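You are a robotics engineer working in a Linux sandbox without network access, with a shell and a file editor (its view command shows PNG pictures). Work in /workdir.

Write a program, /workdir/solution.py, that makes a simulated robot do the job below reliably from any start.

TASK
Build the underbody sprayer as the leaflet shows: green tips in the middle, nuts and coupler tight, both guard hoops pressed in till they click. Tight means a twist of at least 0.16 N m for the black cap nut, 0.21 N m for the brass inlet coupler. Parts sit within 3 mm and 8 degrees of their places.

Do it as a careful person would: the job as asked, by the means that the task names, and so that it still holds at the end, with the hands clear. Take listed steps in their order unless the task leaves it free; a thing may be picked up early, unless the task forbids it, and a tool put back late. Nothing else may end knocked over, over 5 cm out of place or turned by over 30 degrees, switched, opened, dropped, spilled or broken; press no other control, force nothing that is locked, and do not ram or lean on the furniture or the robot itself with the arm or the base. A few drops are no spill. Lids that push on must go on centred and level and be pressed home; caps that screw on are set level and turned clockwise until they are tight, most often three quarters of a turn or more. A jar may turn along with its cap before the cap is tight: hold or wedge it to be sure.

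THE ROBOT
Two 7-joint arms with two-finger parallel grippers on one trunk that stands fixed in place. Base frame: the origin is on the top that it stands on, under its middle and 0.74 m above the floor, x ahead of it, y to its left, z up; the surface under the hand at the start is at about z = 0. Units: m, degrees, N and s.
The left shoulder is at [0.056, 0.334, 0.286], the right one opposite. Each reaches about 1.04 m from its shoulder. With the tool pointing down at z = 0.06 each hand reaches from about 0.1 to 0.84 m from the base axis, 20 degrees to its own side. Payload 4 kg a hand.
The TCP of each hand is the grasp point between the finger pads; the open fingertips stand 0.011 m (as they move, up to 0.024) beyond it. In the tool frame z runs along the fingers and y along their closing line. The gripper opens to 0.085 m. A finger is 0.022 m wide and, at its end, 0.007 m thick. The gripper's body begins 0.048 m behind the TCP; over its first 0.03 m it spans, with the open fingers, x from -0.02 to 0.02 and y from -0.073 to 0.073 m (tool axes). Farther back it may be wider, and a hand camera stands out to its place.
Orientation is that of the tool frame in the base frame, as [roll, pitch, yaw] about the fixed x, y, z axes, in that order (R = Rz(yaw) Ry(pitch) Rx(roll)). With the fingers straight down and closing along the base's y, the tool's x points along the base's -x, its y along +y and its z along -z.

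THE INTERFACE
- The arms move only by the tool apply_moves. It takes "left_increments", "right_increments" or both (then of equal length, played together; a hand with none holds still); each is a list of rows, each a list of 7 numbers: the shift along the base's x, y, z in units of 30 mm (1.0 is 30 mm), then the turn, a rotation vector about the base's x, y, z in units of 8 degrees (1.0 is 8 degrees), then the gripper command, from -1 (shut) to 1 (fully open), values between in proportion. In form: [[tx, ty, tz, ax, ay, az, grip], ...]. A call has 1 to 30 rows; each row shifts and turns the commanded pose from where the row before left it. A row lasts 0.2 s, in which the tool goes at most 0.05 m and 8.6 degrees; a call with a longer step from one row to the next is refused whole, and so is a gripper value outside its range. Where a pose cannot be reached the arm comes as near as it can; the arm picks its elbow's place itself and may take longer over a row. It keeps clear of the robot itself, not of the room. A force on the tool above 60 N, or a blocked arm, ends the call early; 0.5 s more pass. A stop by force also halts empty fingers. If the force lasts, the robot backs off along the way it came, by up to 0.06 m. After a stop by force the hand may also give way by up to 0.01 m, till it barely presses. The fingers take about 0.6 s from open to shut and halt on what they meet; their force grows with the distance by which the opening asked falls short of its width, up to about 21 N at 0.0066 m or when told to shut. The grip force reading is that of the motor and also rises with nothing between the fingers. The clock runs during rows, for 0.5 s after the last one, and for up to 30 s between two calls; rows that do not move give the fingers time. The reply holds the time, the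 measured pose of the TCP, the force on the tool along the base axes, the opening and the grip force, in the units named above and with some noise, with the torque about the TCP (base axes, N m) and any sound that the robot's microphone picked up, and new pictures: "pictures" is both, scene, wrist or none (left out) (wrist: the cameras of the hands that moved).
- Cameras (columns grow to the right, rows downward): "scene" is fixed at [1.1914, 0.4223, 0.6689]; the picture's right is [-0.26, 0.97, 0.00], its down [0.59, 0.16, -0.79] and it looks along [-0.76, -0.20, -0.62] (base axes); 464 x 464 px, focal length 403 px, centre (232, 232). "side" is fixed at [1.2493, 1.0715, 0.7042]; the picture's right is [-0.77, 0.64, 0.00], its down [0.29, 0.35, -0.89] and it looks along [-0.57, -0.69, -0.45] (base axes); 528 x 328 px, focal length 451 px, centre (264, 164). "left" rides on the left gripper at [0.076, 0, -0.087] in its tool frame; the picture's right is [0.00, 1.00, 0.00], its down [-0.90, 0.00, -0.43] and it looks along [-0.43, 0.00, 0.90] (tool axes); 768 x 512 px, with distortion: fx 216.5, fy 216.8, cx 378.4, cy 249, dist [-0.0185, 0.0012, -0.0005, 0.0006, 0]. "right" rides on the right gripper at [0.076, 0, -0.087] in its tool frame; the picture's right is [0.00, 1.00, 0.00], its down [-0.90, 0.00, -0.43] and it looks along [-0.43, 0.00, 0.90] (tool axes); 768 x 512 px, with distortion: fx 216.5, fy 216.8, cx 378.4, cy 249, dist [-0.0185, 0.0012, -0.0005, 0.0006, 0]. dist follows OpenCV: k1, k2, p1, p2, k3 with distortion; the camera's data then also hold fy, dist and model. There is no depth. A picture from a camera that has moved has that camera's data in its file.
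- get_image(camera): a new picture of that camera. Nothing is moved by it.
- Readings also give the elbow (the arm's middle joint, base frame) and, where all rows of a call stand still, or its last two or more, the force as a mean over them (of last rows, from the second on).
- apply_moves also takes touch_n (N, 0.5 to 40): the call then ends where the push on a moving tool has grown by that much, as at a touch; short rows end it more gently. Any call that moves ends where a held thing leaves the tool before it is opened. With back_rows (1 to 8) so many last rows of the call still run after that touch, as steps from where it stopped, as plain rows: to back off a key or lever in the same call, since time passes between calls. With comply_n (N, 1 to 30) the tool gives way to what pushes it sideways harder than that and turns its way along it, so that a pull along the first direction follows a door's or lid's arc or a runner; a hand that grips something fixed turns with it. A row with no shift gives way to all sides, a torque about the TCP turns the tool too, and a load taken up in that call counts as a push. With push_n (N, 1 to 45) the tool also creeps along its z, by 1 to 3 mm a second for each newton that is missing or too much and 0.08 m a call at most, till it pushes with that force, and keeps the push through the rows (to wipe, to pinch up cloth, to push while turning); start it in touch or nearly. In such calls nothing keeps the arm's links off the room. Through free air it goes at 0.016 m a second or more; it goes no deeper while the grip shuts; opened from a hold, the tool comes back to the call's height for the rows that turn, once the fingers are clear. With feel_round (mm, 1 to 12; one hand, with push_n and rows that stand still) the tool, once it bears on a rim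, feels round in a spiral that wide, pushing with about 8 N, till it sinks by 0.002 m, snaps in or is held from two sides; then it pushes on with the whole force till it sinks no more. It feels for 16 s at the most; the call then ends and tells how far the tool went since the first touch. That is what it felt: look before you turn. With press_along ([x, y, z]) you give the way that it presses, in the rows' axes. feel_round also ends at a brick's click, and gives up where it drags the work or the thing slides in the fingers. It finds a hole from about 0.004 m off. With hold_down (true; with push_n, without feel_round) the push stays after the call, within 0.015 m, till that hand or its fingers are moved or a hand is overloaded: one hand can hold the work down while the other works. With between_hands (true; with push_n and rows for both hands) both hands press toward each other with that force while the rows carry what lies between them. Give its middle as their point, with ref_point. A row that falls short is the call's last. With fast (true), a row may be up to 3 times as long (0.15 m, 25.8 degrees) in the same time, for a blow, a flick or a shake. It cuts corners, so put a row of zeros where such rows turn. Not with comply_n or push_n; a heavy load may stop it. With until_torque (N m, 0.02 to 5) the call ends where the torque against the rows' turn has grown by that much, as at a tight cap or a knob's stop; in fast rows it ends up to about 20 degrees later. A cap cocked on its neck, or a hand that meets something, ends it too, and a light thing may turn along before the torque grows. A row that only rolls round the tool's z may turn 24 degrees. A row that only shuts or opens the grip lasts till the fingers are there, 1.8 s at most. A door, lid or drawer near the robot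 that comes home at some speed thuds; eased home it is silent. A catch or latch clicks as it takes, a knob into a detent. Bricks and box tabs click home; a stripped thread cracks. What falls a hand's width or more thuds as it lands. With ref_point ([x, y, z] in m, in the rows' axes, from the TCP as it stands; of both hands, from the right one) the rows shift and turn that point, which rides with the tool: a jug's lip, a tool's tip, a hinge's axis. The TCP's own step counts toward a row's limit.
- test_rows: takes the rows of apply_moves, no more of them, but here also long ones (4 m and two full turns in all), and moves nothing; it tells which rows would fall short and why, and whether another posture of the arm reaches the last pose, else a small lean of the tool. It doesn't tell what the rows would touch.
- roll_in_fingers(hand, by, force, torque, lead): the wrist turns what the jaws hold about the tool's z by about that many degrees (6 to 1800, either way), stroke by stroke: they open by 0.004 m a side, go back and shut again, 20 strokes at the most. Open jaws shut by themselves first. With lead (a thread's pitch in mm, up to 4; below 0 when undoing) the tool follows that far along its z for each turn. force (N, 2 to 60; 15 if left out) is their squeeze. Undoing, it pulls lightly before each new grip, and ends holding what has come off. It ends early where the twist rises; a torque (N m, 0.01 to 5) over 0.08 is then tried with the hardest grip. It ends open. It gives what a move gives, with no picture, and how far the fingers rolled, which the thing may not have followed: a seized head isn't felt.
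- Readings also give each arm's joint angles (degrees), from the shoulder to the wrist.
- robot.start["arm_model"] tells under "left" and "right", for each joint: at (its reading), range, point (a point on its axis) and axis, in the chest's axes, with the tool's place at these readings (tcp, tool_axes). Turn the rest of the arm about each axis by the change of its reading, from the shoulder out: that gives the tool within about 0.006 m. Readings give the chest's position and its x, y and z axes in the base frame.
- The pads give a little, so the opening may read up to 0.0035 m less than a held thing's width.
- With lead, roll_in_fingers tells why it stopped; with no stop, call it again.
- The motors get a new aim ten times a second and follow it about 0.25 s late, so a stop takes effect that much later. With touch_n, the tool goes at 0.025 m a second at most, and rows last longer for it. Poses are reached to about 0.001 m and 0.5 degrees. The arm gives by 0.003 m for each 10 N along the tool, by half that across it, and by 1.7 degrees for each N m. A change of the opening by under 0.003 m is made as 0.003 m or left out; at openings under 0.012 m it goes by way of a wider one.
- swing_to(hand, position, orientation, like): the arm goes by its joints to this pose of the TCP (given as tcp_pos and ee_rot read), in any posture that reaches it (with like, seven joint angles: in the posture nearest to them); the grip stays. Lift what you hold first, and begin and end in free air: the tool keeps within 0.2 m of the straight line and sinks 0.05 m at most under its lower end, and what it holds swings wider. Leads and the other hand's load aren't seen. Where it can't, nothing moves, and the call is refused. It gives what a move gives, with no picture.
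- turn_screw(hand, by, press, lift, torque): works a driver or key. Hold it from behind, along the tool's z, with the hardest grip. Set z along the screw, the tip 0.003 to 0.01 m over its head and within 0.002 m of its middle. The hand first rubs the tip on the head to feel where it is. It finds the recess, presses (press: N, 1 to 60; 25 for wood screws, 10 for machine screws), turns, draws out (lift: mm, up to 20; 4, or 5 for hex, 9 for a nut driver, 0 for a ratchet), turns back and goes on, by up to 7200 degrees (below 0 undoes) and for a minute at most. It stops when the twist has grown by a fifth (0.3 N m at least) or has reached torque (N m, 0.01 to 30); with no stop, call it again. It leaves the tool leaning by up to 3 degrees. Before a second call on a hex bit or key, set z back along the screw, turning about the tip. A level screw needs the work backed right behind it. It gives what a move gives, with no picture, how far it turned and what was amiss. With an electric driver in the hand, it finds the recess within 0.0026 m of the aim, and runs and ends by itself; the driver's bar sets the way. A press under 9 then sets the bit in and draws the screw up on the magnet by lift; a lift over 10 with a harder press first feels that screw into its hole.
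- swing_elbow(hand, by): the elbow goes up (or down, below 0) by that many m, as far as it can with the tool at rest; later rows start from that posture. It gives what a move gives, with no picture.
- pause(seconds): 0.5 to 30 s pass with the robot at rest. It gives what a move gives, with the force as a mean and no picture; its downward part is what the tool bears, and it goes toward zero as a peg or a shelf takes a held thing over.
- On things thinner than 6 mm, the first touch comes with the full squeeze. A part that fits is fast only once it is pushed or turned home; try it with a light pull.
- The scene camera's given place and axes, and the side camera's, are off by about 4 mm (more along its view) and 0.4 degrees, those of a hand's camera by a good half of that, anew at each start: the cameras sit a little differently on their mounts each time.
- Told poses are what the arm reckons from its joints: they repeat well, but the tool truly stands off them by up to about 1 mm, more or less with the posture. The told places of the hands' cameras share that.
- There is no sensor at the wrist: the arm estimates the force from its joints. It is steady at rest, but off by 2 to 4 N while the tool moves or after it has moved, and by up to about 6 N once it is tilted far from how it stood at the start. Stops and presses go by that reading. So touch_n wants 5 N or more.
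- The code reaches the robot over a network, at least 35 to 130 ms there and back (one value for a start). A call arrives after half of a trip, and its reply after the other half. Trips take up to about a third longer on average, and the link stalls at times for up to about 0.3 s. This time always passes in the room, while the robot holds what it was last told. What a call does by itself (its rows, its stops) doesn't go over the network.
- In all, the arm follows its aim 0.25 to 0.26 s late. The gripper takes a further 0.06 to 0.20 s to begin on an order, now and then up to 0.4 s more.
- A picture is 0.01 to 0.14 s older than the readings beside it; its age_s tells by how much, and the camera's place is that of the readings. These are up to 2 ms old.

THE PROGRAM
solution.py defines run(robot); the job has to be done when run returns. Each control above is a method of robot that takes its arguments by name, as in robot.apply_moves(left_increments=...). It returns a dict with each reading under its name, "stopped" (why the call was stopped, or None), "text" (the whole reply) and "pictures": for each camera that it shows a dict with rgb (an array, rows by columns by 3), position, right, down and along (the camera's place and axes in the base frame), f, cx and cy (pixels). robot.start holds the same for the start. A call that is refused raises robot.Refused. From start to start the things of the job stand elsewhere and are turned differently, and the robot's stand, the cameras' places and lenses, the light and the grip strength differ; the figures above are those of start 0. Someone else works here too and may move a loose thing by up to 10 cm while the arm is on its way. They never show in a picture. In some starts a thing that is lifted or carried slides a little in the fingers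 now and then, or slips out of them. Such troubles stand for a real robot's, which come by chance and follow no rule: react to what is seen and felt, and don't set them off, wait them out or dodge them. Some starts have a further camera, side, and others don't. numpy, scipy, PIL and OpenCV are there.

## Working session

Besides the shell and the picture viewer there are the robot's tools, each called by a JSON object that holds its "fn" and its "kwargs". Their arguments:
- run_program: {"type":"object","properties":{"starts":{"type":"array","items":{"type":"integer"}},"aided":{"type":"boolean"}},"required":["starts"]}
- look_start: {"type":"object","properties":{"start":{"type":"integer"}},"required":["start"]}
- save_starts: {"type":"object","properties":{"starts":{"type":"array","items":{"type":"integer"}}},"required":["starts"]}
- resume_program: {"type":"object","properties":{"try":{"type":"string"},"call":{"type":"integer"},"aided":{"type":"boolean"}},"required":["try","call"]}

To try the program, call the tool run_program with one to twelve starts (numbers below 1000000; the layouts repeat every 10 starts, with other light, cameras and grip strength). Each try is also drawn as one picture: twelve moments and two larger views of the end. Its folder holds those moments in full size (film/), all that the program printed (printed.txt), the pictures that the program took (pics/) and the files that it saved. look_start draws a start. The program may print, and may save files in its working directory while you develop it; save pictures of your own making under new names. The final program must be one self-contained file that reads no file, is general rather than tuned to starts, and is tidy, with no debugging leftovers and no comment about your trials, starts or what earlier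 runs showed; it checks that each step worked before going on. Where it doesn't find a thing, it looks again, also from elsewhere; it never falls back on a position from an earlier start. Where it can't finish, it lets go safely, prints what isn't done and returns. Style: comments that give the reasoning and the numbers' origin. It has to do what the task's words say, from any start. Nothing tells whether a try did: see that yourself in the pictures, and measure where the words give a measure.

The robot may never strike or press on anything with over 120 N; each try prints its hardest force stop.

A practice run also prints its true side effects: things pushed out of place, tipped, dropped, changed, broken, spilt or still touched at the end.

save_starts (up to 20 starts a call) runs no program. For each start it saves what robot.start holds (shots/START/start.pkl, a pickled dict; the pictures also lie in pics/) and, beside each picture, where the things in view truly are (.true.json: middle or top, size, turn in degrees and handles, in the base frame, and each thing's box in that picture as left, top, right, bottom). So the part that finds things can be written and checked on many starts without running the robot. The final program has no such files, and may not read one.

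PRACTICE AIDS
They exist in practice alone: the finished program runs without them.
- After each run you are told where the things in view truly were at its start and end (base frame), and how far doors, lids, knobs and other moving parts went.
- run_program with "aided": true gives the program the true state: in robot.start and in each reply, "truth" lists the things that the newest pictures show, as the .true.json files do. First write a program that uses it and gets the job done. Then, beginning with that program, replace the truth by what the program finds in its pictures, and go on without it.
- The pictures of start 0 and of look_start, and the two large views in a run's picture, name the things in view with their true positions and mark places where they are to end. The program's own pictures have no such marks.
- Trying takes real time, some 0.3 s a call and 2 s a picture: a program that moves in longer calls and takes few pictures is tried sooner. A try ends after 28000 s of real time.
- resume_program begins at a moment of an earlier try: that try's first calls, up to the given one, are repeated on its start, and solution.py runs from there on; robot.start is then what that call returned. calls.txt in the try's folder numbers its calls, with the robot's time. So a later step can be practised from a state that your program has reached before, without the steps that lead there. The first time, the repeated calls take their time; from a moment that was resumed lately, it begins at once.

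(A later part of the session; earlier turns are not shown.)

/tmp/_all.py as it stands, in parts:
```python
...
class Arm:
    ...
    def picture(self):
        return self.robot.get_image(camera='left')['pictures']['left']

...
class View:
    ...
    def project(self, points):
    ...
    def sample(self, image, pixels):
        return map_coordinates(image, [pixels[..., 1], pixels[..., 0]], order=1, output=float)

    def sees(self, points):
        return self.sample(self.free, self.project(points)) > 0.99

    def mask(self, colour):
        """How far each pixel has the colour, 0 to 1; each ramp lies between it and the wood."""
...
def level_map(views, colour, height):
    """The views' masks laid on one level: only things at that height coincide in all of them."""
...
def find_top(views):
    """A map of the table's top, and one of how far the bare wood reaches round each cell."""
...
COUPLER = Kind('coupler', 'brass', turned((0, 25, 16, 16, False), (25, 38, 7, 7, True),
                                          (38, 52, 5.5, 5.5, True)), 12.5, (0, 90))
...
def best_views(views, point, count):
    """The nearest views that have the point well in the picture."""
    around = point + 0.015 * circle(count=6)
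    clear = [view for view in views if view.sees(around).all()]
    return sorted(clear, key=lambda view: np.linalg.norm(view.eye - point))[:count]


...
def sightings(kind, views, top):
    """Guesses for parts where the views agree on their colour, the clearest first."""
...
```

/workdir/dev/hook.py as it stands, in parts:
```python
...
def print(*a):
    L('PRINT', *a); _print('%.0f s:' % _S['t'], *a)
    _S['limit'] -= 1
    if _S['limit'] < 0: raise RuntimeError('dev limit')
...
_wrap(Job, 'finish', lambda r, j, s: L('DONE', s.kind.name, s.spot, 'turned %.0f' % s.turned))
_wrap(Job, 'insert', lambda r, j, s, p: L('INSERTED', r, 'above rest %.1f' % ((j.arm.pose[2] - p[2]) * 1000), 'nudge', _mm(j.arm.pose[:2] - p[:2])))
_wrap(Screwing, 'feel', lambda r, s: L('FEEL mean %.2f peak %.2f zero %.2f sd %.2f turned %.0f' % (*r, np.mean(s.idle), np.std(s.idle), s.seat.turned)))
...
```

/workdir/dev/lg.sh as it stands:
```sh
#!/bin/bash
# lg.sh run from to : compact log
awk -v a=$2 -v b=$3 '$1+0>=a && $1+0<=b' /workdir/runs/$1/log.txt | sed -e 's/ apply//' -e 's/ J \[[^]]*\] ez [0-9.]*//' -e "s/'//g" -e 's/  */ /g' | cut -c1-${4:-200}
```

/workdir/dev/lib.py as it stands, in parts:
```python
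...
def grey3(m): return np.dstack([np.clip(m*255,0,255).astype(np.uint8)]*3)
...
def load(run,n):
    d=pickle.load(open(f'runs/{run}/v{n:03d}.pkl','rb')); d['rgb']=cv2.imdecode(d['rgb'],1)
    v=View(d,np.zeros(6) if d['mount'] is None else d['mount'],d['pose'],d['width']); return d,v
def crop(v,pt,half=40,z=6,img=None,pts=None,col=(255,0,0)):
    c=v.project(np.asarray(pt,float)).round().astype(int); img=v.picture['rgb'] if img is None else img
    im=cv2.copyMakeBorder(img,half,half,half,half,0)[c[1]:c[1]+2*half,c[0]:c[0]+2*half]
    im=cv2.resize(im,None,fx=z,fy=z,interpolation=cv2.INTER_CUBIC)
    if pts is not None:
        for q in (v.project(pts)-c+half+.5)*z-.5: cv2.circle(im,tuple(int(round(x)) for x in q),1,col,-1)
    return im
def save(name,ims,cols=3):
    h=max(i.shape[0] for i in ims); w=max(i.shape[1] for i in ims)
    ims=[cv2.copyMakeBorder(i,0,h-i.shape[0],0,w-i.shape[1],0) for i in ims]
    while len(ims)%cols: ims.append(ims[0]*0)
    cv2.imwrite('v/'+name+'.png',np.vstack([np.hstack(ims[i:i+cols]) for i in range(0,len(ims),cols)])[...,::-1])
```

View /workdir/v/a.png

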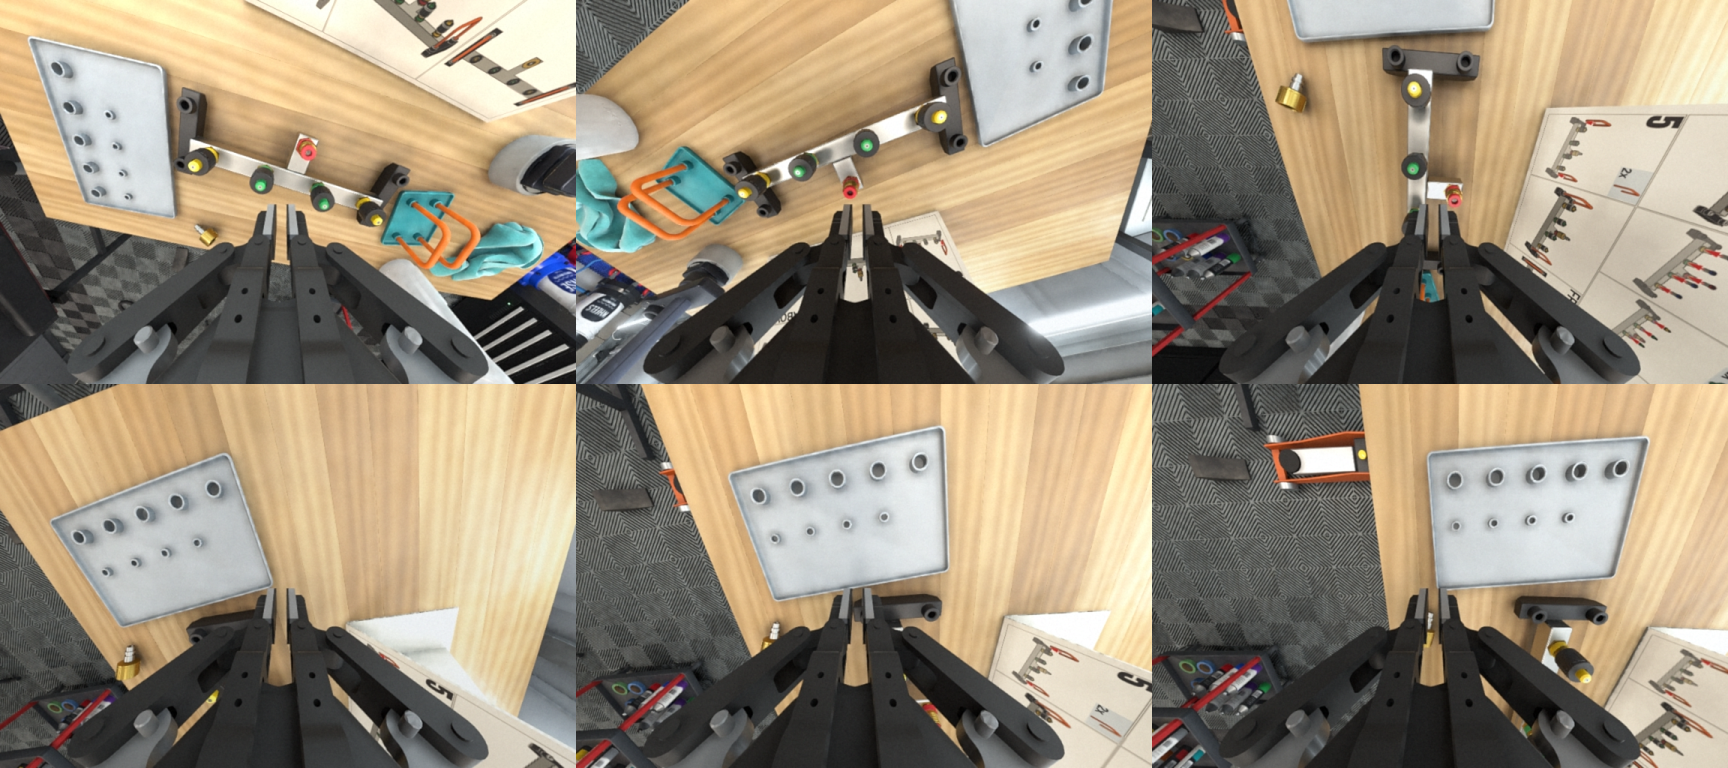

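```bash
cd /workdir && python3 - <<'E'
exec(open('dev/lib.py').read())
D=[load('013_start33',n) for n in range(106,112)]; V=[v for d,v in D]
top,room=find_top(V)
S=sightings(COUPLER,V,top)
for s in S[:20]: print(s.middle,round(float(s.score),2))
pt=np.array([.556,.315,.016])
for v in V: print(v.sees(pt[None]), v.sample(v.mask('brass'),v.project(pt[None])), len(best_views([v],pt,1)))
ims=[]
for v in V:
    im=v.picture['rgb'].copy(); im[v.free==0]=im[v.free==0]//2+np.array([100,0,0],np.uint8); ims.append(cv2.resize(im,None,fx=.7,fy=.7,interpolation=cv2.INTER_AREA))
ims+= [grey3(level_map(V,'brass',.016)),grey3(top*1.),grey3(room*8)]
save('a',ims,3)
E
dev/lg.sh 013_start33 1285 1299 400 >/dev/null; awk '$1+0>=1277 && $1+0<=1299' runs/013_start33/log.txt | grep " #" | cut -c1-220
```

```text
[0.544 0.323 0.016] 0.95
[0.256 0.146 0.016] 0.53
[0.202 0.128 0.016] 0.38
[0.205 0.185 0.016] 0.37
[0.553 0.128 0.016] 0.36
[False] [0.963] 0
[False] [0.] 0
[ True] [0.921] 1
[False] [0.] 0
[False] [0.] 0
[False] [0.] 0
1277.6   #859 apply 5  p [406.4 72.8 141.7 -22.0 0.2 0.1] F [-0.2, 2.3, 2.0] Mz -0.01 w 38.4 J [80, 44, 71, 106, -46, 66, 30] ez 0.58  
1280.0   #860 apply 9  p [418.2 96.3 203.0 -74.6 -0.2 0.2] F [-0.3, 2.5, 0.7] Mz -0.01 w 38.4 J [74, 32, 62, 100, -30, 66, 72] ez 0.64  
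1284.6   #862 apply 20  p [415.9 84.5 203.0 65.5 -0.0 0.0] F [-0.2, 0.3, 1.8] Mz 0.08 w 38.4 J [83, 54, 95, 100, -54, 88, -47] ez 0.53  
1287.2   #864 apply 10  p [420.6 90.2 196.3 0.1 5.0 0.2] F [-0.2, 0.8, 1.8] Mz 0.02 w 38.4 J [85, 43, 84, 105, -45, 70, 10] ez 0.59  
1290.7   #866 apply 12  p [193.2 259.5 233.0 -74.9 -7.1 0.2] F [0.0, 0.2, 1.6] Mz -0.02 w 38.4 J [146, 26, 140, 134, -11, 69, 76] ez 0.66  
1292.1   #868 apply 4  p [115.6 172.4 232.9 -90.2 -7.1 0.2] F [0.0, 0.9, 1.5] Mz 0.0 w 38.4 J [159, 38, 129, 131, -22, 78, 73] ez 0.61  
1295.2   #870 apply 10  p [91.9 199.9 232.4 -30.0 -6.9 -0.1] F [-1.3, 0.1, 1.8] Mz 0.02 w 38.4 J [151, 43, 141, 136, -22, 87, 32] ez 0.59  
1298.2   #872 apply 8  p [87.7 208.1 218.1 -46.9 -7.1 -0.2] F [0.4, 1.4, 0.5] Mz 0.16 w 38.4 J [172, 32, 140, 138, -18, 75, 27] ez 0.64  
```

View /workdir/v/a.png

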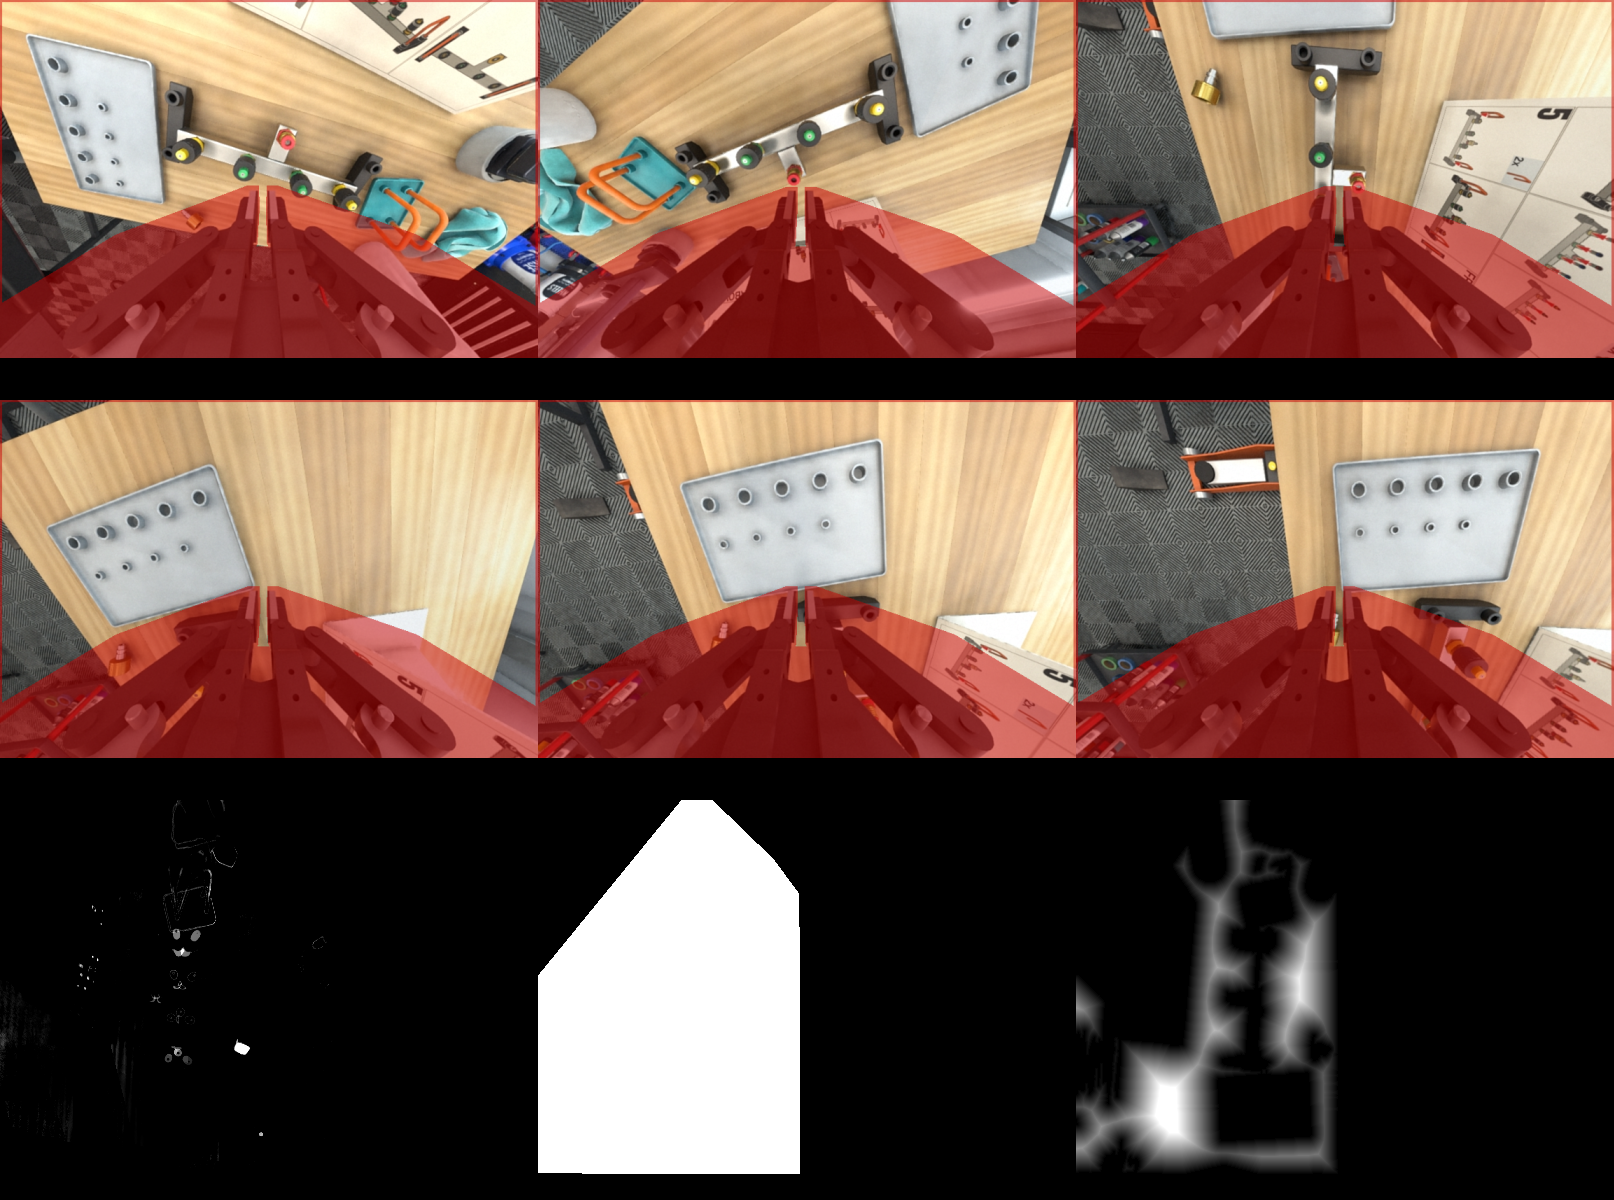

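```bash
cd /workdir && cat /tmp/tips.py; cp /tmp/tips.py dev/tips.py; python3 dev/tips.py 013_start31 tip 0 2000 | cut -c1-215 | tail -32; echo; python3 dev/tips.py 013_start33 tip 0 2000 | cut -c1-215 | tail -36
```

```text
exec(open('dev/lib.py').read())
import re
run,fam,a,b=sys.argv[1],sys.argv[2],float(sys.argv[3]),float(sys.argv[4]); n=None
for l in open(f'runs/{run}/log.txt'):
    m=re.match(r' *([\d.]+) VIEW (\d+)',l)
    if m: n=int(m[2])
    m=re.match(r' *([\d.]+) (identify|SETDOWN|PUT|PRINT|TAKE|   ) ?(.*)',l)
    if m and a<=float(m[1])<=b and fam in m[3]:
        t=''
        k=re.search(r'\[([^]]*)\] yaw (\S+) tilt (\S+)',m[3])
        if m[2]=='TAKE' and '->' not in l: continue
        if m[2]=='   ' and k[3]=='0': continue
        if m[2] in('identify','   '):
            d=pickle.load(open(f'runs/{run}/v{n:03d}.pkl','rb')); p=np.array(k[1].split(),float)/1000
            c=min([t for t in d['truth'] if fam in t['name']],key=lambda t:np.linalg.norm(t['centre']-p)); t='v%d TRUE %s %s %s'%(n,c['centre'],c['yaw'],c['tilt'])
            if k[3]=='0' and c['tilt']==0: continue
        print(m[1],m[2],re.sub(r' open.*->',' ->',m[3]).replace(' score 0.00','')[:150],t)
32.0     green tip [733.1 242.9 13.4] yaw -63 tilt 108 score 0.88 v7 TRUE [0.734, 0.243, 0.012] -154.0 105
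192.3 PUT yellow tip (-132, -12) 
217.1 PUT yellow tip (132, -12) 
245.2 PUT green tip (-46, -12) 
258.2 TAKE green tip [733.1 242.9 13.4] yaw -63 tilt 108 score 0.88 pose [729.7 235.8 34.6 -59.6 -29.5 17.5] -> green tip [496.0 320.0 10.1] yaw 88 tilt 45 tool  
264.6 identify green tip [733.3 242.6 13.4] yaw -64 tilt 108 score 0.91 v41 TRUE [0.734, 0.243, 0.013] -154.0 105
273.4 SETDOWN green tip [496.0 320.0 10.1] yaw 88 tilt 45 
287.6 TAKE green tip [496.0 320.0 10.1] yaw 88 tilt 45 pose [496.5 335.9 27.4 -92.0 42.0 -0.0] -> green tip [520.0 320.0 11.0] yaw 178 tilt 0 tool [-2. -3.  0.]  
296.1 identify green tip [494.5 321.5 10.3] yaw 94 tilt 135 score 0.84 v43 TRUE [0.495, 0.321, 0.01] -14.0 42
296.1 TAKE green tip [494.5 321.5 10.3] yaw 94 tilt 135 pose [493.5 336.9 23.3 -86.3 60.0 0.0] -> green tip [520.0 320.0 10.1] yaw -152 tilt 45 tool [ 28. -30.   
301.2 identify green tip [494.5 321.6 9.2] yaw 96 tilt 42 score 0.90 v45 TRUE [0.495, 0.321, 0.01] -14.0 42
301.2 TAKE green tip [494.5 321.6 9.2] yaw 96 tilt 42 pose [492.9 337.2 26.7 -84.1 42.0 0.0] -> green tip [520.0 320.0 11.0] yaw 178 tilt 0 tool [-2.  0.  0.] fo 
306.1 identify green tip [494.2 321.5 9.4] yaw 96 tilt 43 score 0.91 v47 TRUE [0.495, 0.321, 0.01] -14.0 42
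314.1 SETDOWN green tip [520.0 320.0 11.0] yaw 178 tilt 0 
337.1 PUT green tip (46, -12) 

30.1     yellow tip [713.1 280.8 15.4] yaw -87 tilt 76 score 0.84 v7 TRUE [0.714, 0.279, 0.015] -168.0 66
190.3 PUT green tip (-46, -12) 
214.2 PUT yellow tip (-132, -12) 
237.8 PUT green tip (46, -12) 
250.9 TAKE yellow tip [713.1 280.8 15.4] yaw -87 tilt 76 score 0.84 pose [713.8 268.9 32.0 -86.7 -36.0 0.0] -> yellow tip [544.0 320.0 11.0] yaw -2 tilt 0 tool [ 
256.6 identify yellow tip [713.4 280.9 15.8] yaw -89 tilt 66 score 0.90 v41 TRUE [0.714, 0.279, 0.015] -168.0 66
264.8 SETDOWN yellow tip [520.0 272.0 11.0] yaw -8 tilt 0 
279.3 identify yellow tip [506.0 276.7 10.8] yaw 159 tilt 114 score 0.84 v43 TRUE [0.507, 0.276, 0.008] -129.0 105
279.3 TAKE yellow tip [506.0 276.7 10.8] yaw 159 tilt 114 pose [495.5 280.8 27.4 -21.2 36.0 0.0] -> yellow tip [520.0 272.0 10.1] yaw -158 tilt 45 tool [ 22. -33 
283.8 identify yellow tip [505.3 276.6 11.7] yaw 158 tilt 118 score 0.85 v45 TRUE [0.507, 0.276, 0.008] -129.0 105
291.9 SETDOWN yellow tip [520.0 272.0 10.1] yaw -158 tilt 45 
302.2 TAKE yellow tip [520.0 272.0 10.1] yaw -158 tilt 45 pose [505.3 266.0 27.4 22.2 42.0 0.0] -> yellow tip [520.0 272.0 11.0] yaw 172 tilt 0 tool [-8. -3.  0. 
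305.1 PRINT Trying again: the yellow tip is not where it was. 
323.7     yellow tip [501.6 266.6 10.2] yaw -157 tilt 91 score 0.77 v52 TRUE [0.503, 0.265, 0.009] -89.0 105
323.7 TAKE yellow tip [501.6 266.6 10.2] yaw -157 tilt 91 score 0.77 pose [497.3 264.7 26.1 23.2 48.0 0.0] -> yellow tip [544.0 320.0 10.1] yaw -152 tilt 45 tool 
332.0 identify yellow tip [500.6 265.5 11.0] yaw -161 tilt 117 score 0.85 v54 TRUE [0.503, 0.265, 0.009] -89.0 105
332.0 TAKE yellow tip [500.6 265.5 11.0] yaw -161 tilt 117 score 0.77 pose [489.1 261.6 26.6 18.9 48.0 0.0] -> yellow tip [544.0 320.0 10.1] yaw -152 tilt 45 too 
336.6 identify yellow tip [500.3 265.7 10.3] yaw -162 tilt 118 score 0.84 v56 TRUE [0.503, 0.265, 0.009] -89.0 105
344.7 SETDOWN yellow tip [544.0 320.0 10.1] yaw -152 tilt 45 
355.4 TAKE yellow tip [544.0 320.0 10.1] yaw -152 tilt 45 pose [530.0 312.5 27.4 28.2 42.0 0.0] -> yellow tip [544.0 320.0 11.0] yaw 178 tilt 0 tool [-2. -3.  0. 
360.3 identify yellow tip [541.4 323.8 12.3] yaw 170 tilt 128 score 0.80 v58 TRUE [0.543, 0.323, 0.01] -15.0 42
360.3 TAKE yellow tip [541.4 323.8 12.3] yaw 170 tilt 128 pose [528.4 326.2 28.1 -10.5 42.0 0.0] -> yellow tip [544.0 320.0 10.1] yaw -152 tilt 45 tool [ 28. -41 
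365.7 identify yellow tip [541.7 324.3 11.9] yaw -180 tilt 45 score 0.79 v60 TRUE [0.543, 0.323, 0.01] -15.0 42
365.7 TAKE yellow tip [541.7 324.3 11.9] yaw -180 tilt 45 pose [527.4 324.3 30.5 0.0 36.0 0.0] -> yellow tip [544.0 320.0 11.0] yaw 178 tilt 0 tool [-2. -9.  0.] 
370.2 identify yellow tip [541.8 324.5 11.9] yaw -177 tilt 48 score 0.79 v62 TRUE [0.543, 0.323, 0.01] -15.0 42
378.4 SETDOWN yellow tip [544.0 320.0 11.0] yaw 178 tilt 0 
398.5 PUT yellow tip (132, -12) 
784.9 PRINT Trying again: the yellow tip is not where it was. 
```

```bash
cd /workdir && python3 - <<'E'
exec(open('dev/lib.py').read())
ims=[]
for run,ns,col in (('013_start33',(42,43,44,45,57,58),'yellow'),('013_start31',(42,43,44,45),'green')):
  for n in ns:
    d,v=load(run,n)
    c=[t for t in d['truth'] if col+' ' in t['name'] and 'tip' in t['name'] and t['tilt']>5][0]
    p=np.array(c['centre']); print(n,c,v.eye-p)
    ims+= [crop(v,p,half=26,z=7),crop(v,p,half=26,z=7,img=grey3(v.mask(col)))]
save('a',ims,4)
E
```

```text
42 {'name': 'yellow spray tip', 'centre': [0.507, 0.276, 0.008], 'size': [0.019, 0.019, 0.022], 'yaw': -129.0, 'tilt': 105, 'foot_top_z': [-0.007, 0.024]} [ 0.014 -0.006  0.166]
43 {'name': 'yellow spray tip', 'centre': [0.507, 0.276, 0.008], 'size': [0.019, 0.019, 0.022], 'yaw': -129.0, 'tilt': 105, 'foot_top_z': [-0.007, 0.024]} [ 0.075 -0.015  0.161]
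44 {'name': 'yellow spray tip', 'centre': [0.507, 0.276, 0.008], 'size': [0.019, 0.019, 0.022], 'yaw': -129.0, 'tilt': 105, 'foot_top_z': [-0.007, 0.024]} [-0.001 -0.     0.165]
45 {'name': 'yellow spray tip', 'centre': [0.507, 0.276, 0.008], 'size': [0.019, 0.019, 0.022], 'yaw': -129.0, 'tilt': 105, 'foot_top_z': [-0.007, 0.024]} [-0.003  0.     0.182]
57 {'name': 'yellow spray tip', 'centre': [0.543, 0.323, 0.01], 'size': [0.019, 0.019, 0.022], 'yaw': -15.0, 'tilt': 42, 'foot_top_z': [-0.006, 0.026]} [ 0.001 -0.004  0.161]
58 {'name': 'yellow spray tip', 'centre': [0.543, 0.323, 0.01], 'size': [0.019, 0.019, 0.022], 'yaw': -15.0, 'tilt': 42, 'foot_top_z': [-0.006, 0.026]} [-0.014 -0.014  0.18 ]
42 {'name': 'green spray tip', 'centre': [0.495, 0.321, 0.01], 'size': [0.019, 0.019, 0.022], 'yaw': -14.0, 'tilt': 42, 'foot_top_z': [-0.007, 0.026]} [-0.001  0.001  0.161]
43 {'name': 'green spray tip', 'centre': [0.495, 0.321, 0.01], 'size': [0.019, 0.019, 0.022], 'yaw': -14.0, 'tilt': 42, 'foot_top_z': [-0.007, 0.026]} [-0.     0.018  0.178]
44 {'name': 'green spray tip', 'centre': [0.495, 0.321, 0.01], 'size': [0.019, 0.019, 0.022], 'yaw': -14.0, 'tilt': 42, 'foot_top_z': [-0.007, 0.026]} [-0.002  0.002  0.161]
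45 {'name': 'green spray tip', 'centre': [0.495, 0.321, 0.01], 'size': [0.019, 0.019, 0.022], 'yaw': -14.0, 'tilt': 42, 'foot_top_z': [-0.007, 0.026]} [-0.006  0.055  0.168]
```

View /workdir/v/a.png

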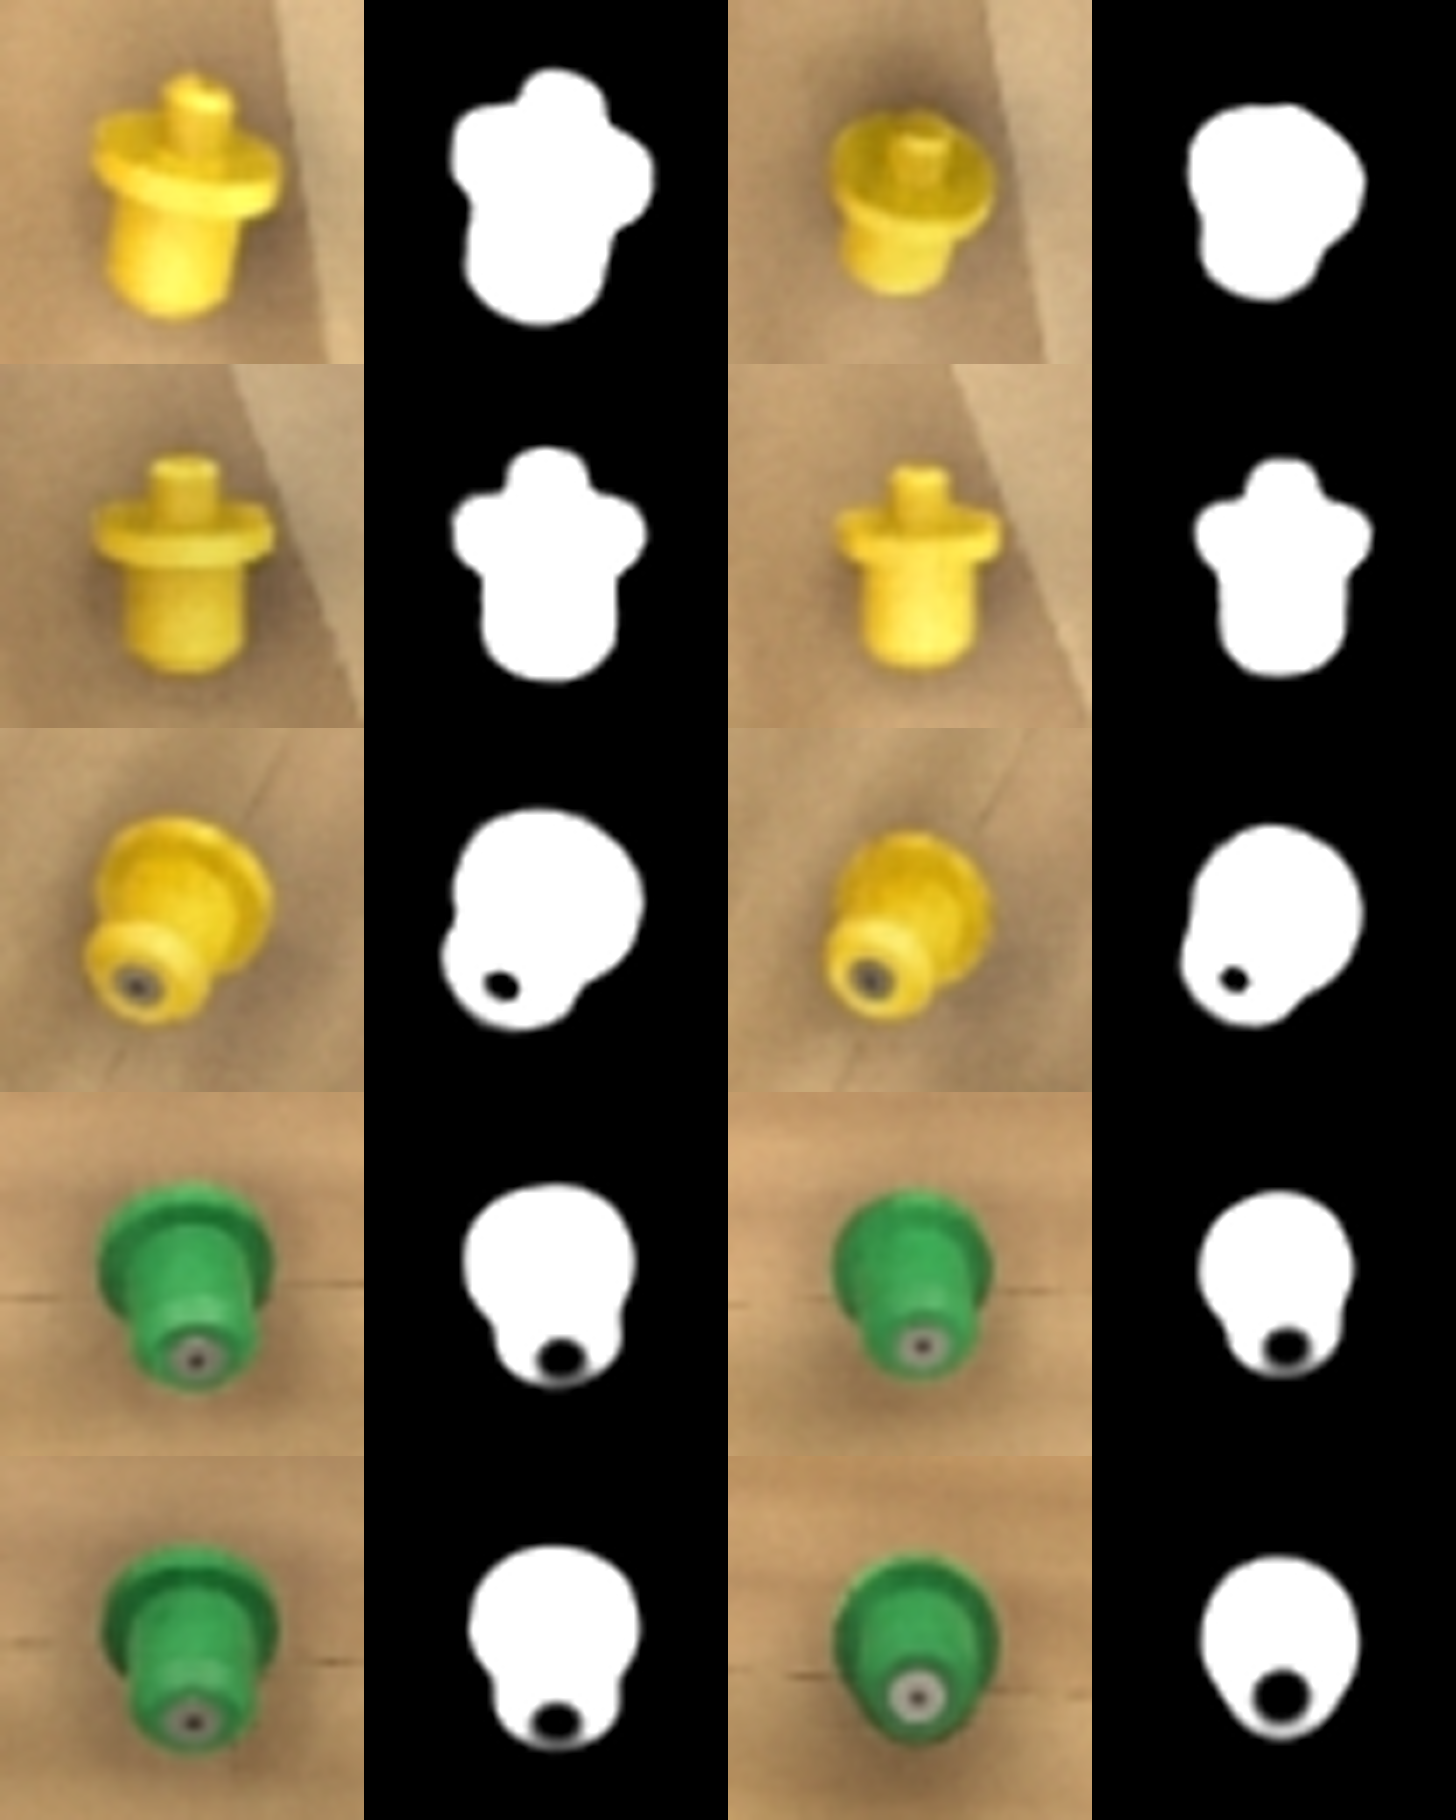

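```bash
cd /workdir && for r in 31 33 39; do echo == $r; grep -E "INHAND|INSERTED" runs/013_start$r/log.txt | sed -e 's/INHAND//; s/INSERTED//; s/above rest/ar/' | awk '{printf "%s", $0; if ($2=="True"||$2=="False") printf "\n"; else printf " |"}' | sed 's/  */ /g' | cut -c1-190; done
```

```text
== 31
 53.1 blue strainer shift -0.1 0.4 0.0 score 0.95 TRUE off 1.0 0.5 0.1 tilt 0 | 61.3 True ar -0.1 nudge -0.4 0.3
 81.5 blue strainer shift 0.6 0.2 0.0 score 0.96 TRUE off 0.6 -0.2 0.2 tilt 0 | 89.7 True ar -0.2 nudge -0.3 0.3
 108.8 blue strainer shift -0.2 0.3 0.0 score 0.93 TRUE off 0.5 -0.1 0.3 tilt 1 | 116.6 True ar -0.8 nudge 0.4 -0.2
 136.4 blue strainer shift 0.4 0.1 0.0 score 0.96 TRUE off 0.5 -0.3 0.1 tilt 0 | 144.4 True ar 0.0 nudge 0.3 0.3
 166.7 red strainer shift -0.0 0.3 0.0 score 0.89 TRUE off 0.6 0.2 -0.5 tilt 0 | 174.8 True ar -0.5 nudge 0.5 -0.4
 194.8 yellow tip shift 0.0 0.1 0.0 score 0.86 TRUE off 1.2 -0.3 -0.9 tilt 0 | 200.1 True ar -0.9 nudge 0.5 0.4
 221.7 yellow tip shift -1.3 0.2 0.0 score 0.88 TRUE off 0.1 0.0 -1.1 tilt 0 | 226.7 True ar -1.2 nudge 0.4 -0.9
 249.1 green tip shift -0.1 -0.2 -0.0 score 0.86 TRUE off 1.2 -0.6 -0.0 tilt 1 | 254.4 True ar -0.3 nudge 0.0 -0.1
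 339.2 green tip shift -0.7 0.5 0.0 score 0.86 TRUE off 0.3 -0.5 0.5 tilt 0 | 344.3 True ar -0.4 nudge 0.1 0.1
 372.3 black nut shift 0.4 1.0 0.0 score 0.94 TRUE off 0.2 0.3 0.2 tilt 0 | 384.9 black nut shift -1.2 -0.1 -0.0 score 0.94 TRUE off 1.0 -0.3 0.3 tilt 0 | 397.9 black nut shift -1.5 0.0 0.0 
== 33
 52.0 blue strainer shift -0.0 -0.7 -0.0 score 0.95 TRUE off 1.4 0.0 -0.1 tilt 1 | 59.7 True ar -0.7 nudge -0.2 -0.1
 79.5 red strainer shift -0.0 -0.3 -0.0 score 0.93 TRUE off 1.9 0.6 -0.1 tilt 1 | 87.4 True ar -0.5 nudge 0.1 -0.1
 106.8 blue strainer shift -1.1 -0.5 -0.0 score 0.93 TRUE off 1.3 0.0 -1.1 tilt 1 | 114.6 True ar -0.4 nudge 0.8 -1.0
 135.6 blue strainer shift -0.3 -0.4 -0.0 score 0.92 TRUE off 1.2 0.3 0.2 tilt 0 | 143.7 True ar -0.3 nudge -0.5 -0.7
 165.1 blue strainer shift -0.6 -0.3 -0.0 score 0.93 TRUE off 1.6 0.1 -0.4 tilt 1 | 173.1 True ar -0.2 nudge -0.1 -0.3
 192.8 green tip shift -1.7 -1.4 -0.0 score 0.83 TRUE off 1.4 0.6 -1.9 tilt 1 | 197.8 True ar -1.9 nudge -0.1 -0.4
 216.3 yellow tip shift -0.5 -0.6 -0.0 score 0.85 TRUE off 1.2 0.8 -0.6 tilt 2 | 221.5 True ar -1.6 nudge 0.2 -0.1
 242.1 green tip shift -0.5 -0.5 -0.0 score 0.88 TRUE off 1.4 0.4 -0.0 tilt 0 | 247.2 True ar -0.3 nudge 0.1 -0.3
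 401.1 yellow tip shift -1.0 -0.6 -0.0 score 0.88 TRUE off 1.3 -0.1 -0.3 tilt 0 | 406.3 True ar -0.6 nudge 0.1 -0.0
 426.8 black nut shift 0.4 -0.2 -0.0 score 0.94 TRUE off -0.2 0.3 0.5 tilt 0 | 435.6 True ar -2.1 nudge -0.2 -0.6
 537.8 black nut shift 0.4 -0.5 -0.0 score 0.94 TRUE off 0.4 0.7 -0.1 tilt 0 | 546.6 True ar 0.1 nudge -0.2 -0.5
 657.1 black nut shift -1.1 -0.7 -0.0 score 0.95 TRUE off 0.5 0.6 -0.7 tilt 0 | 666.1 True ar -0.6 nudge -0.5 -0.6
 784.9 black nut shift 0.5 -0.4 -0.0 score 0.93 TRUE off 0.6 0.6 -0.4 tilt 0 | 790.9 black nut shift 0.5 0.5 0.0 score 0.91 TRUE off 2.1 0.0 -0.3 tilt 0 | 795.5 black nut shift 0.6 -0.4 -0.0
1178.8 brass coupler shift -1.1 -0.3 -0.0 score 0.87 TRUE off 0.2 1.0 -0.3 tilt 0 |1185.6 True ar -0.1 nudge -0.5 -0.6
== 39
 55.4 blue strainer shift 0.7 0.0 0.0 score 0.93 TRUE off 0.7 0.3 0.8 tilt 1 | 63.6 True ar 0.2 nudge 0.1 0.0
 83.3 red strainer shift 0.6 -1.1 -0.0 score 0.94 TRUE off 0.5 0.5 -0.2 tilt 0 | 91.6 True ar -0.1 nudge 0.3 -0.4
 111.7 blue strainer shift 0.5 -0.4 -0.0 score 0.95 TRUE off 0.6 0.4 1.4 tilt 0 | 120.1 True ar 0.1 nudge 0.1 -0.3
 141.7 blue strainer shift -0.8 -0.8 -0.0 score 0.88 TRUE off 0.9 -0.2 -0.3 tilt 1 | 149.6 True ar -0.3 nudge 0.3 -0.0
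 220.0 blue strainer shift 0.5 -0.1 -0.0 score 0.95 TRUE off 1.1 0.4 0.5 tilt 1 | 229.1 True ar -0.0 nudge -0.3 -0.4
 249.4 green tip shift -0.3 -0.2 -0.0 score 0.91 TRUE off 0.7 0.1 -0.1 tilt 1 | 255.4 True ar -0.6 nudge -0.5 -0.0
 276.2 yellow tip shift -0.9 -0.4 -0.0 score 0.88 TRUE off -0.3 0.8 -0.6 tilt 0 | 282.2 True ar -0.8 nudge -0.2 0.1
 302.0 yellow tip shift 0.5 -0.3 -0.0 score 0.91 TRUE off 0.9 0.5 1.6 tilt 0 | 308.1 True ar 0.9 nudge -0.0 0.2
 330.8 green tip shift -0.0 -0.3 -0.0 score 0.90 TRUE off 0.4 0.4 1.4 tilt 1 | 336.8 True ar 0.7 nudge -0.6 -0.0
 358.7 black nut shift 0.5 0.3 0.0 score 0.93 TRUE off -1.2 0.5 0.5 tilt 0 | 367.7 True ar 0.3 nudge -0.9 0.3
 466.9 black nut shift 0.8 0.2 0.0 score 0.92 TRUE off -1.5 1.3 0.6 tilt 0 | 476.2 True ar 3.3 nudge -0.3 -0.1
 585.6 black nut shift 1.0 0.2 0.0 score 0.91 TRUE off -1.6 1.0 1.3 tilt 0 | 592.3 black nut shift -2.6 -0.9 -0.0 score 0.90 TRUE off 1.0 0.1 0.5 tilt 0 | 597.1 black nut shift 1.1 0.3 0.0 s
 791.2 black nut shift 0.1 -0.1 -0.0 score 0.93 TRUE off -0.3 0.1 0.4 tilt 0 | 823.6 True ar 3.9 nudge -0.8 -0.1
 952.7 brass coupler shift -2.3 0.9 0.0 score 0.83 TRUE off 0.2 0.8 -0.4 tilt 0 | 959.7 True ar 0.1 nudge -0.7 -0.7
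1073.7 orange hoop shift 9.2 -0.5 -0.0 score 0.78 TRUE off 0.8 1.3 -1.7 tilt 14 |1081.2 True ar -1.1 nudge -0.5 0.2
1114.0 orange hoop shift 12.3 -0.5 -0.0 score 0.78 TRUE off 321.2 -253.5 77.4 tilt 0 |1121.3 True ar -0.6 nudge 0.3 -0.1
```

```bash
cd /workdir && for r in 33 39; do echo == $r; grep -E "FEEL|SCREW|DONE (black|brass|orange)|PRINT|SEEN (black|brass)|SURVEY bar" runs/013_start$r/log.txt | awk '$1>380' | sed -e 's/  */ /g; s/ tray.*//; s/ yaw.*score/ s/' | cut -c1-90 | paste -sd'|' | fold -w 3000; done
```

```text
== 33
 439.4 SEEN black nut [540.6 137.6 86.5] s 0.72| 443.2 SCREW 0 57.60035747929146 -102.39964252070854| 484.1 FEEL mean -0.01 peak 0.02 zero 0.03 sd 0.07 turned 770| 495.4 FEEL mean 0.01 peak 0.03 zero 0.04 sd 0.06 turned 930| 505.2 FEEL mean -0.03 peak -0.01 zero 0.04 sd 0.06 turned 1090| 519.5 FEEL mean 0.26 peak 0.38 zero 0.03 sd 0.07 turned 1195| 523.5 DONE black nut (-132, -12) turned 1230| 550.8 SEEN black nut [453.7 135.1 86.5] s 0.74| 554.6 SCREW 0 52.78080942343742 -107.21919057656258| 595.6 FEEL mean 0.00 peak 0.04 zero 0.03 sd 0.09 turned 770| 606.6 FEEL mean -0.07 peak -0.07 zero 0.03 sd 0.08 turned 930| 616.6 FEEL mean 0.05 peak 0.05 zero 0.04 sd 0.08 turned 1090| 624.6 FEEL mean 0.02 peak 0.04 zero 0.03 sd 0.08 turned 1156| 638.4 FEEL mean 0.33 peak 0.49 zero 0.04 sd 0.08 turned 1239| 642.4 DONE black nut (-46, -12) turned 1274| 669.9 SEEN black nut [361.6 131.0 86.5] s 0.75| 673.9 SCREW 0 45.45916939342854 -114.54083060657146| 719.8 FEEL mean 0.08 peak 0.13 zero 0.02 sd 0.06 turned 790| 730.2 FEEL mean 0.05 peak 0.08 zero 0.04 sd 0.07 turned 930| 747.5 FEEL mean 0.01 peak 0.08 zero 0.03 sd 0.07 turned 1110| 762.4 FEEL mean 0.24 peak 0.39 zero 0.03 sd 0.07 turned 1198| 767.8 DONE black nut (46, -12) turned 1233| 784.9 PRINT Trying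 again: the yellow tip is not where it was.| 798.2 SURVEY bar [ 0.4096 0.1164 177.0295]| 816.8 SEEN black nut [278.7 136.8 86.5] s 0.72| 821.0 SCREW 0 37.29104211311571 -122.70895788688429| 868.1 FEEL mean 0.01 peak 0.08 zero 0.02 sd 0.05 turned 790| 883.3 FEEL mean 0.04 peak 0.09 zero 0.02 sd 0.05 turned 950| 894.4 FEEL mean 0.04 peak 0.07 zero 0.02 sd 0.04 turned 1090| 909.4 FEEL mean 0.31 peak 0.55 zero 0.02 sd 0.05 turned 1220| 913.4 DONE black nut (132, -12) turned 1255| 928.6 SURVEY bar [ 0.4087 0.1189 176.2414]| 969.6 PRINT Trying again: the arm did not arrive (stopped in row 3 (left hand): the held | 988.6 SURVEY bar [ 0.4086 0.1189 176.2684]|1005.7 PRINT Trying again: the arm did not arrive (stopped in row 15 (left hand): the held|1026.2 SURVEY bar [ 0.4087 0.1187 176.2471]|1030.9 PRINT Trying again: no brass coupler is found within reach.|1044.1 PRINT Trying again: the bar is not clearly seen.|1062.4 SURVEY bar [ 0.4087 0.119 176.2419]|1067.0 PRINT Trying again: no brass coupler is found within reach.|1086.1 SURVEY bar [ 0.4085 0.1188 176.2476]|1091.5 PRINT Trying again: no brass coupler is found within reach.|1110.5 SURVEY bar [ 0.4085 0.119 176.2358]|1189.3 SEEN brass coupler [405.5 73.4 83.5] s 0.84|1193.2 SCREW 0 42.675910598329594 -117.3240894016704|1234.2 FEEL mean -0.08 peak -0.08 zero 0.09 sd 0.07 turned 770|1244.3 FEEL mean -0.05 peak -0.01 zero 0.09 sd 0.08 turned 930|1260.2 FEEL mean 0.09 peak 0.18 zero 0.08 sd 0.08 turned 1110|1273.6 FEEL mean 0.21 peak 0.40 zero 0.07 sd 0.08 turned 1145|1277.6 DONE brass coupler (0, 46) turned 1180|1295.2 SURVEY bar [ 0.408 0.1203 175.7922]|1298.2 PRINT Trying again: the arm did not arrive (out of reach).
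== 39
 420.1 FEEL mean -0.00 peak 0.00 zero -0.08 sd 0.05 turned 770| 430.6 FEEL mean 0.03 peak 0.04 zero -0.08 sd 0.05 turned 930| 447.0 FEEL mean 0.31 peak 0.48 zero -0.08 sd 0.05 turned 1110| 451.6 DONE black nut (-132, -12) turned 1145| 481.4 SEEN black nut [454.4 206.2 86.5] s 0.77| 486.0 SCREW 0 61.52886549971757 -98.47113450028243| 530.1 FEEL mean -0.01 peak -0.01 zero -0.05 sd 0.06 turned 770| 540.2 FEEL mean 0.02 peak 0.01 zero -0.05 sd 0.05 turned 930| 550.6 FEEL mean 0.01 peak 0.01 zero -0.06 sd 0.05 turned 1090| 566.0 FEEL mean 0.37 peak 0.56 zero -0.05 sd 0.06 turned 1200| 570.1 DONE black nut (-46, -12) turned 1235| 585.6 PRINT Trying again: the green tip is not where it was.| 599.8 PRINT Trying again: the bar is not clearly seen.| 613.0 SURVEY bar [ 0.4098 0.202 171.9195]| 654.7 SEEN black nut [366.1 221.1 86.5] s 0.74| 658.8 SCREW 0 59.332253766688666 -100.66774623331133| 709.4 FEEL mean 0.04 peak 0.07 zero -0.08 sd 0.05 turned 790| 725.4 FEEL mean 0.04 peak 0.09 zero -0.07 sd 0.06 turned 950| 735.1 FEEL mean 0.01 peak 0.02 zero -0.08 sd 0.06 turned 1090| 750.4 FEEL mean 0.32 peak 0.50 zero -0.07 sd 0.06 turned 1216| 754.6 DONE black nut (46, -12) turned 1251| 771.1 SURVEY bar [ 0.4124 0.2034 170.211 ]| 827.5 SEEN black nut [284.7 236.6 86.5] s 0.75| 831.6 SCREW 0 56.36375047464408 -103.63624952535592| 873.5 FEEL mean -0.01 peak -0.02 zero -0.03 sd 0.06 turned 770| 883.5 FEEL mean 0.03 peak 0.05 zero -0.04 sd 0.06 turned 930| 893.8 FEEL mean -0.05 peak -0.04 zero -0.04 sd 0.06 turned 1090| 908.7 FEEL mean 0.26 peak 0.41 zero -0.05 sd 0.07 turned 1196| 912.9 DONE black nut (132, -12) turned 1231| 963.5 SEEN brass coupler [406.9 157.4 83.5] s 0.82| 968.9 SCREW 0 52.68724481074844 -107.31275518925156|1008.8 FEEL mean 0.02 peak 0.02 zero -0.06 sd 0.04 turned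 770|1018.8 FEEL mean 0.02 peak 0.03 zero -0.05 sd 0.04 turned 930|1035.1 FEEL mean 0.18 peak 0.33 zero -0.07 sd 0.05 turned 1110|1039.4 DONE brass coupler (0, 46) turned 1145|1057.2 SURVEY bar [ 0.4179 0.2047 169.852 ]|1099.6 DONE orange hoop (-178, 0) turned 0|1144.3 DONE orange hoop (178, 0) turned 0|1147.4 PRINT The sprayer is built.
```

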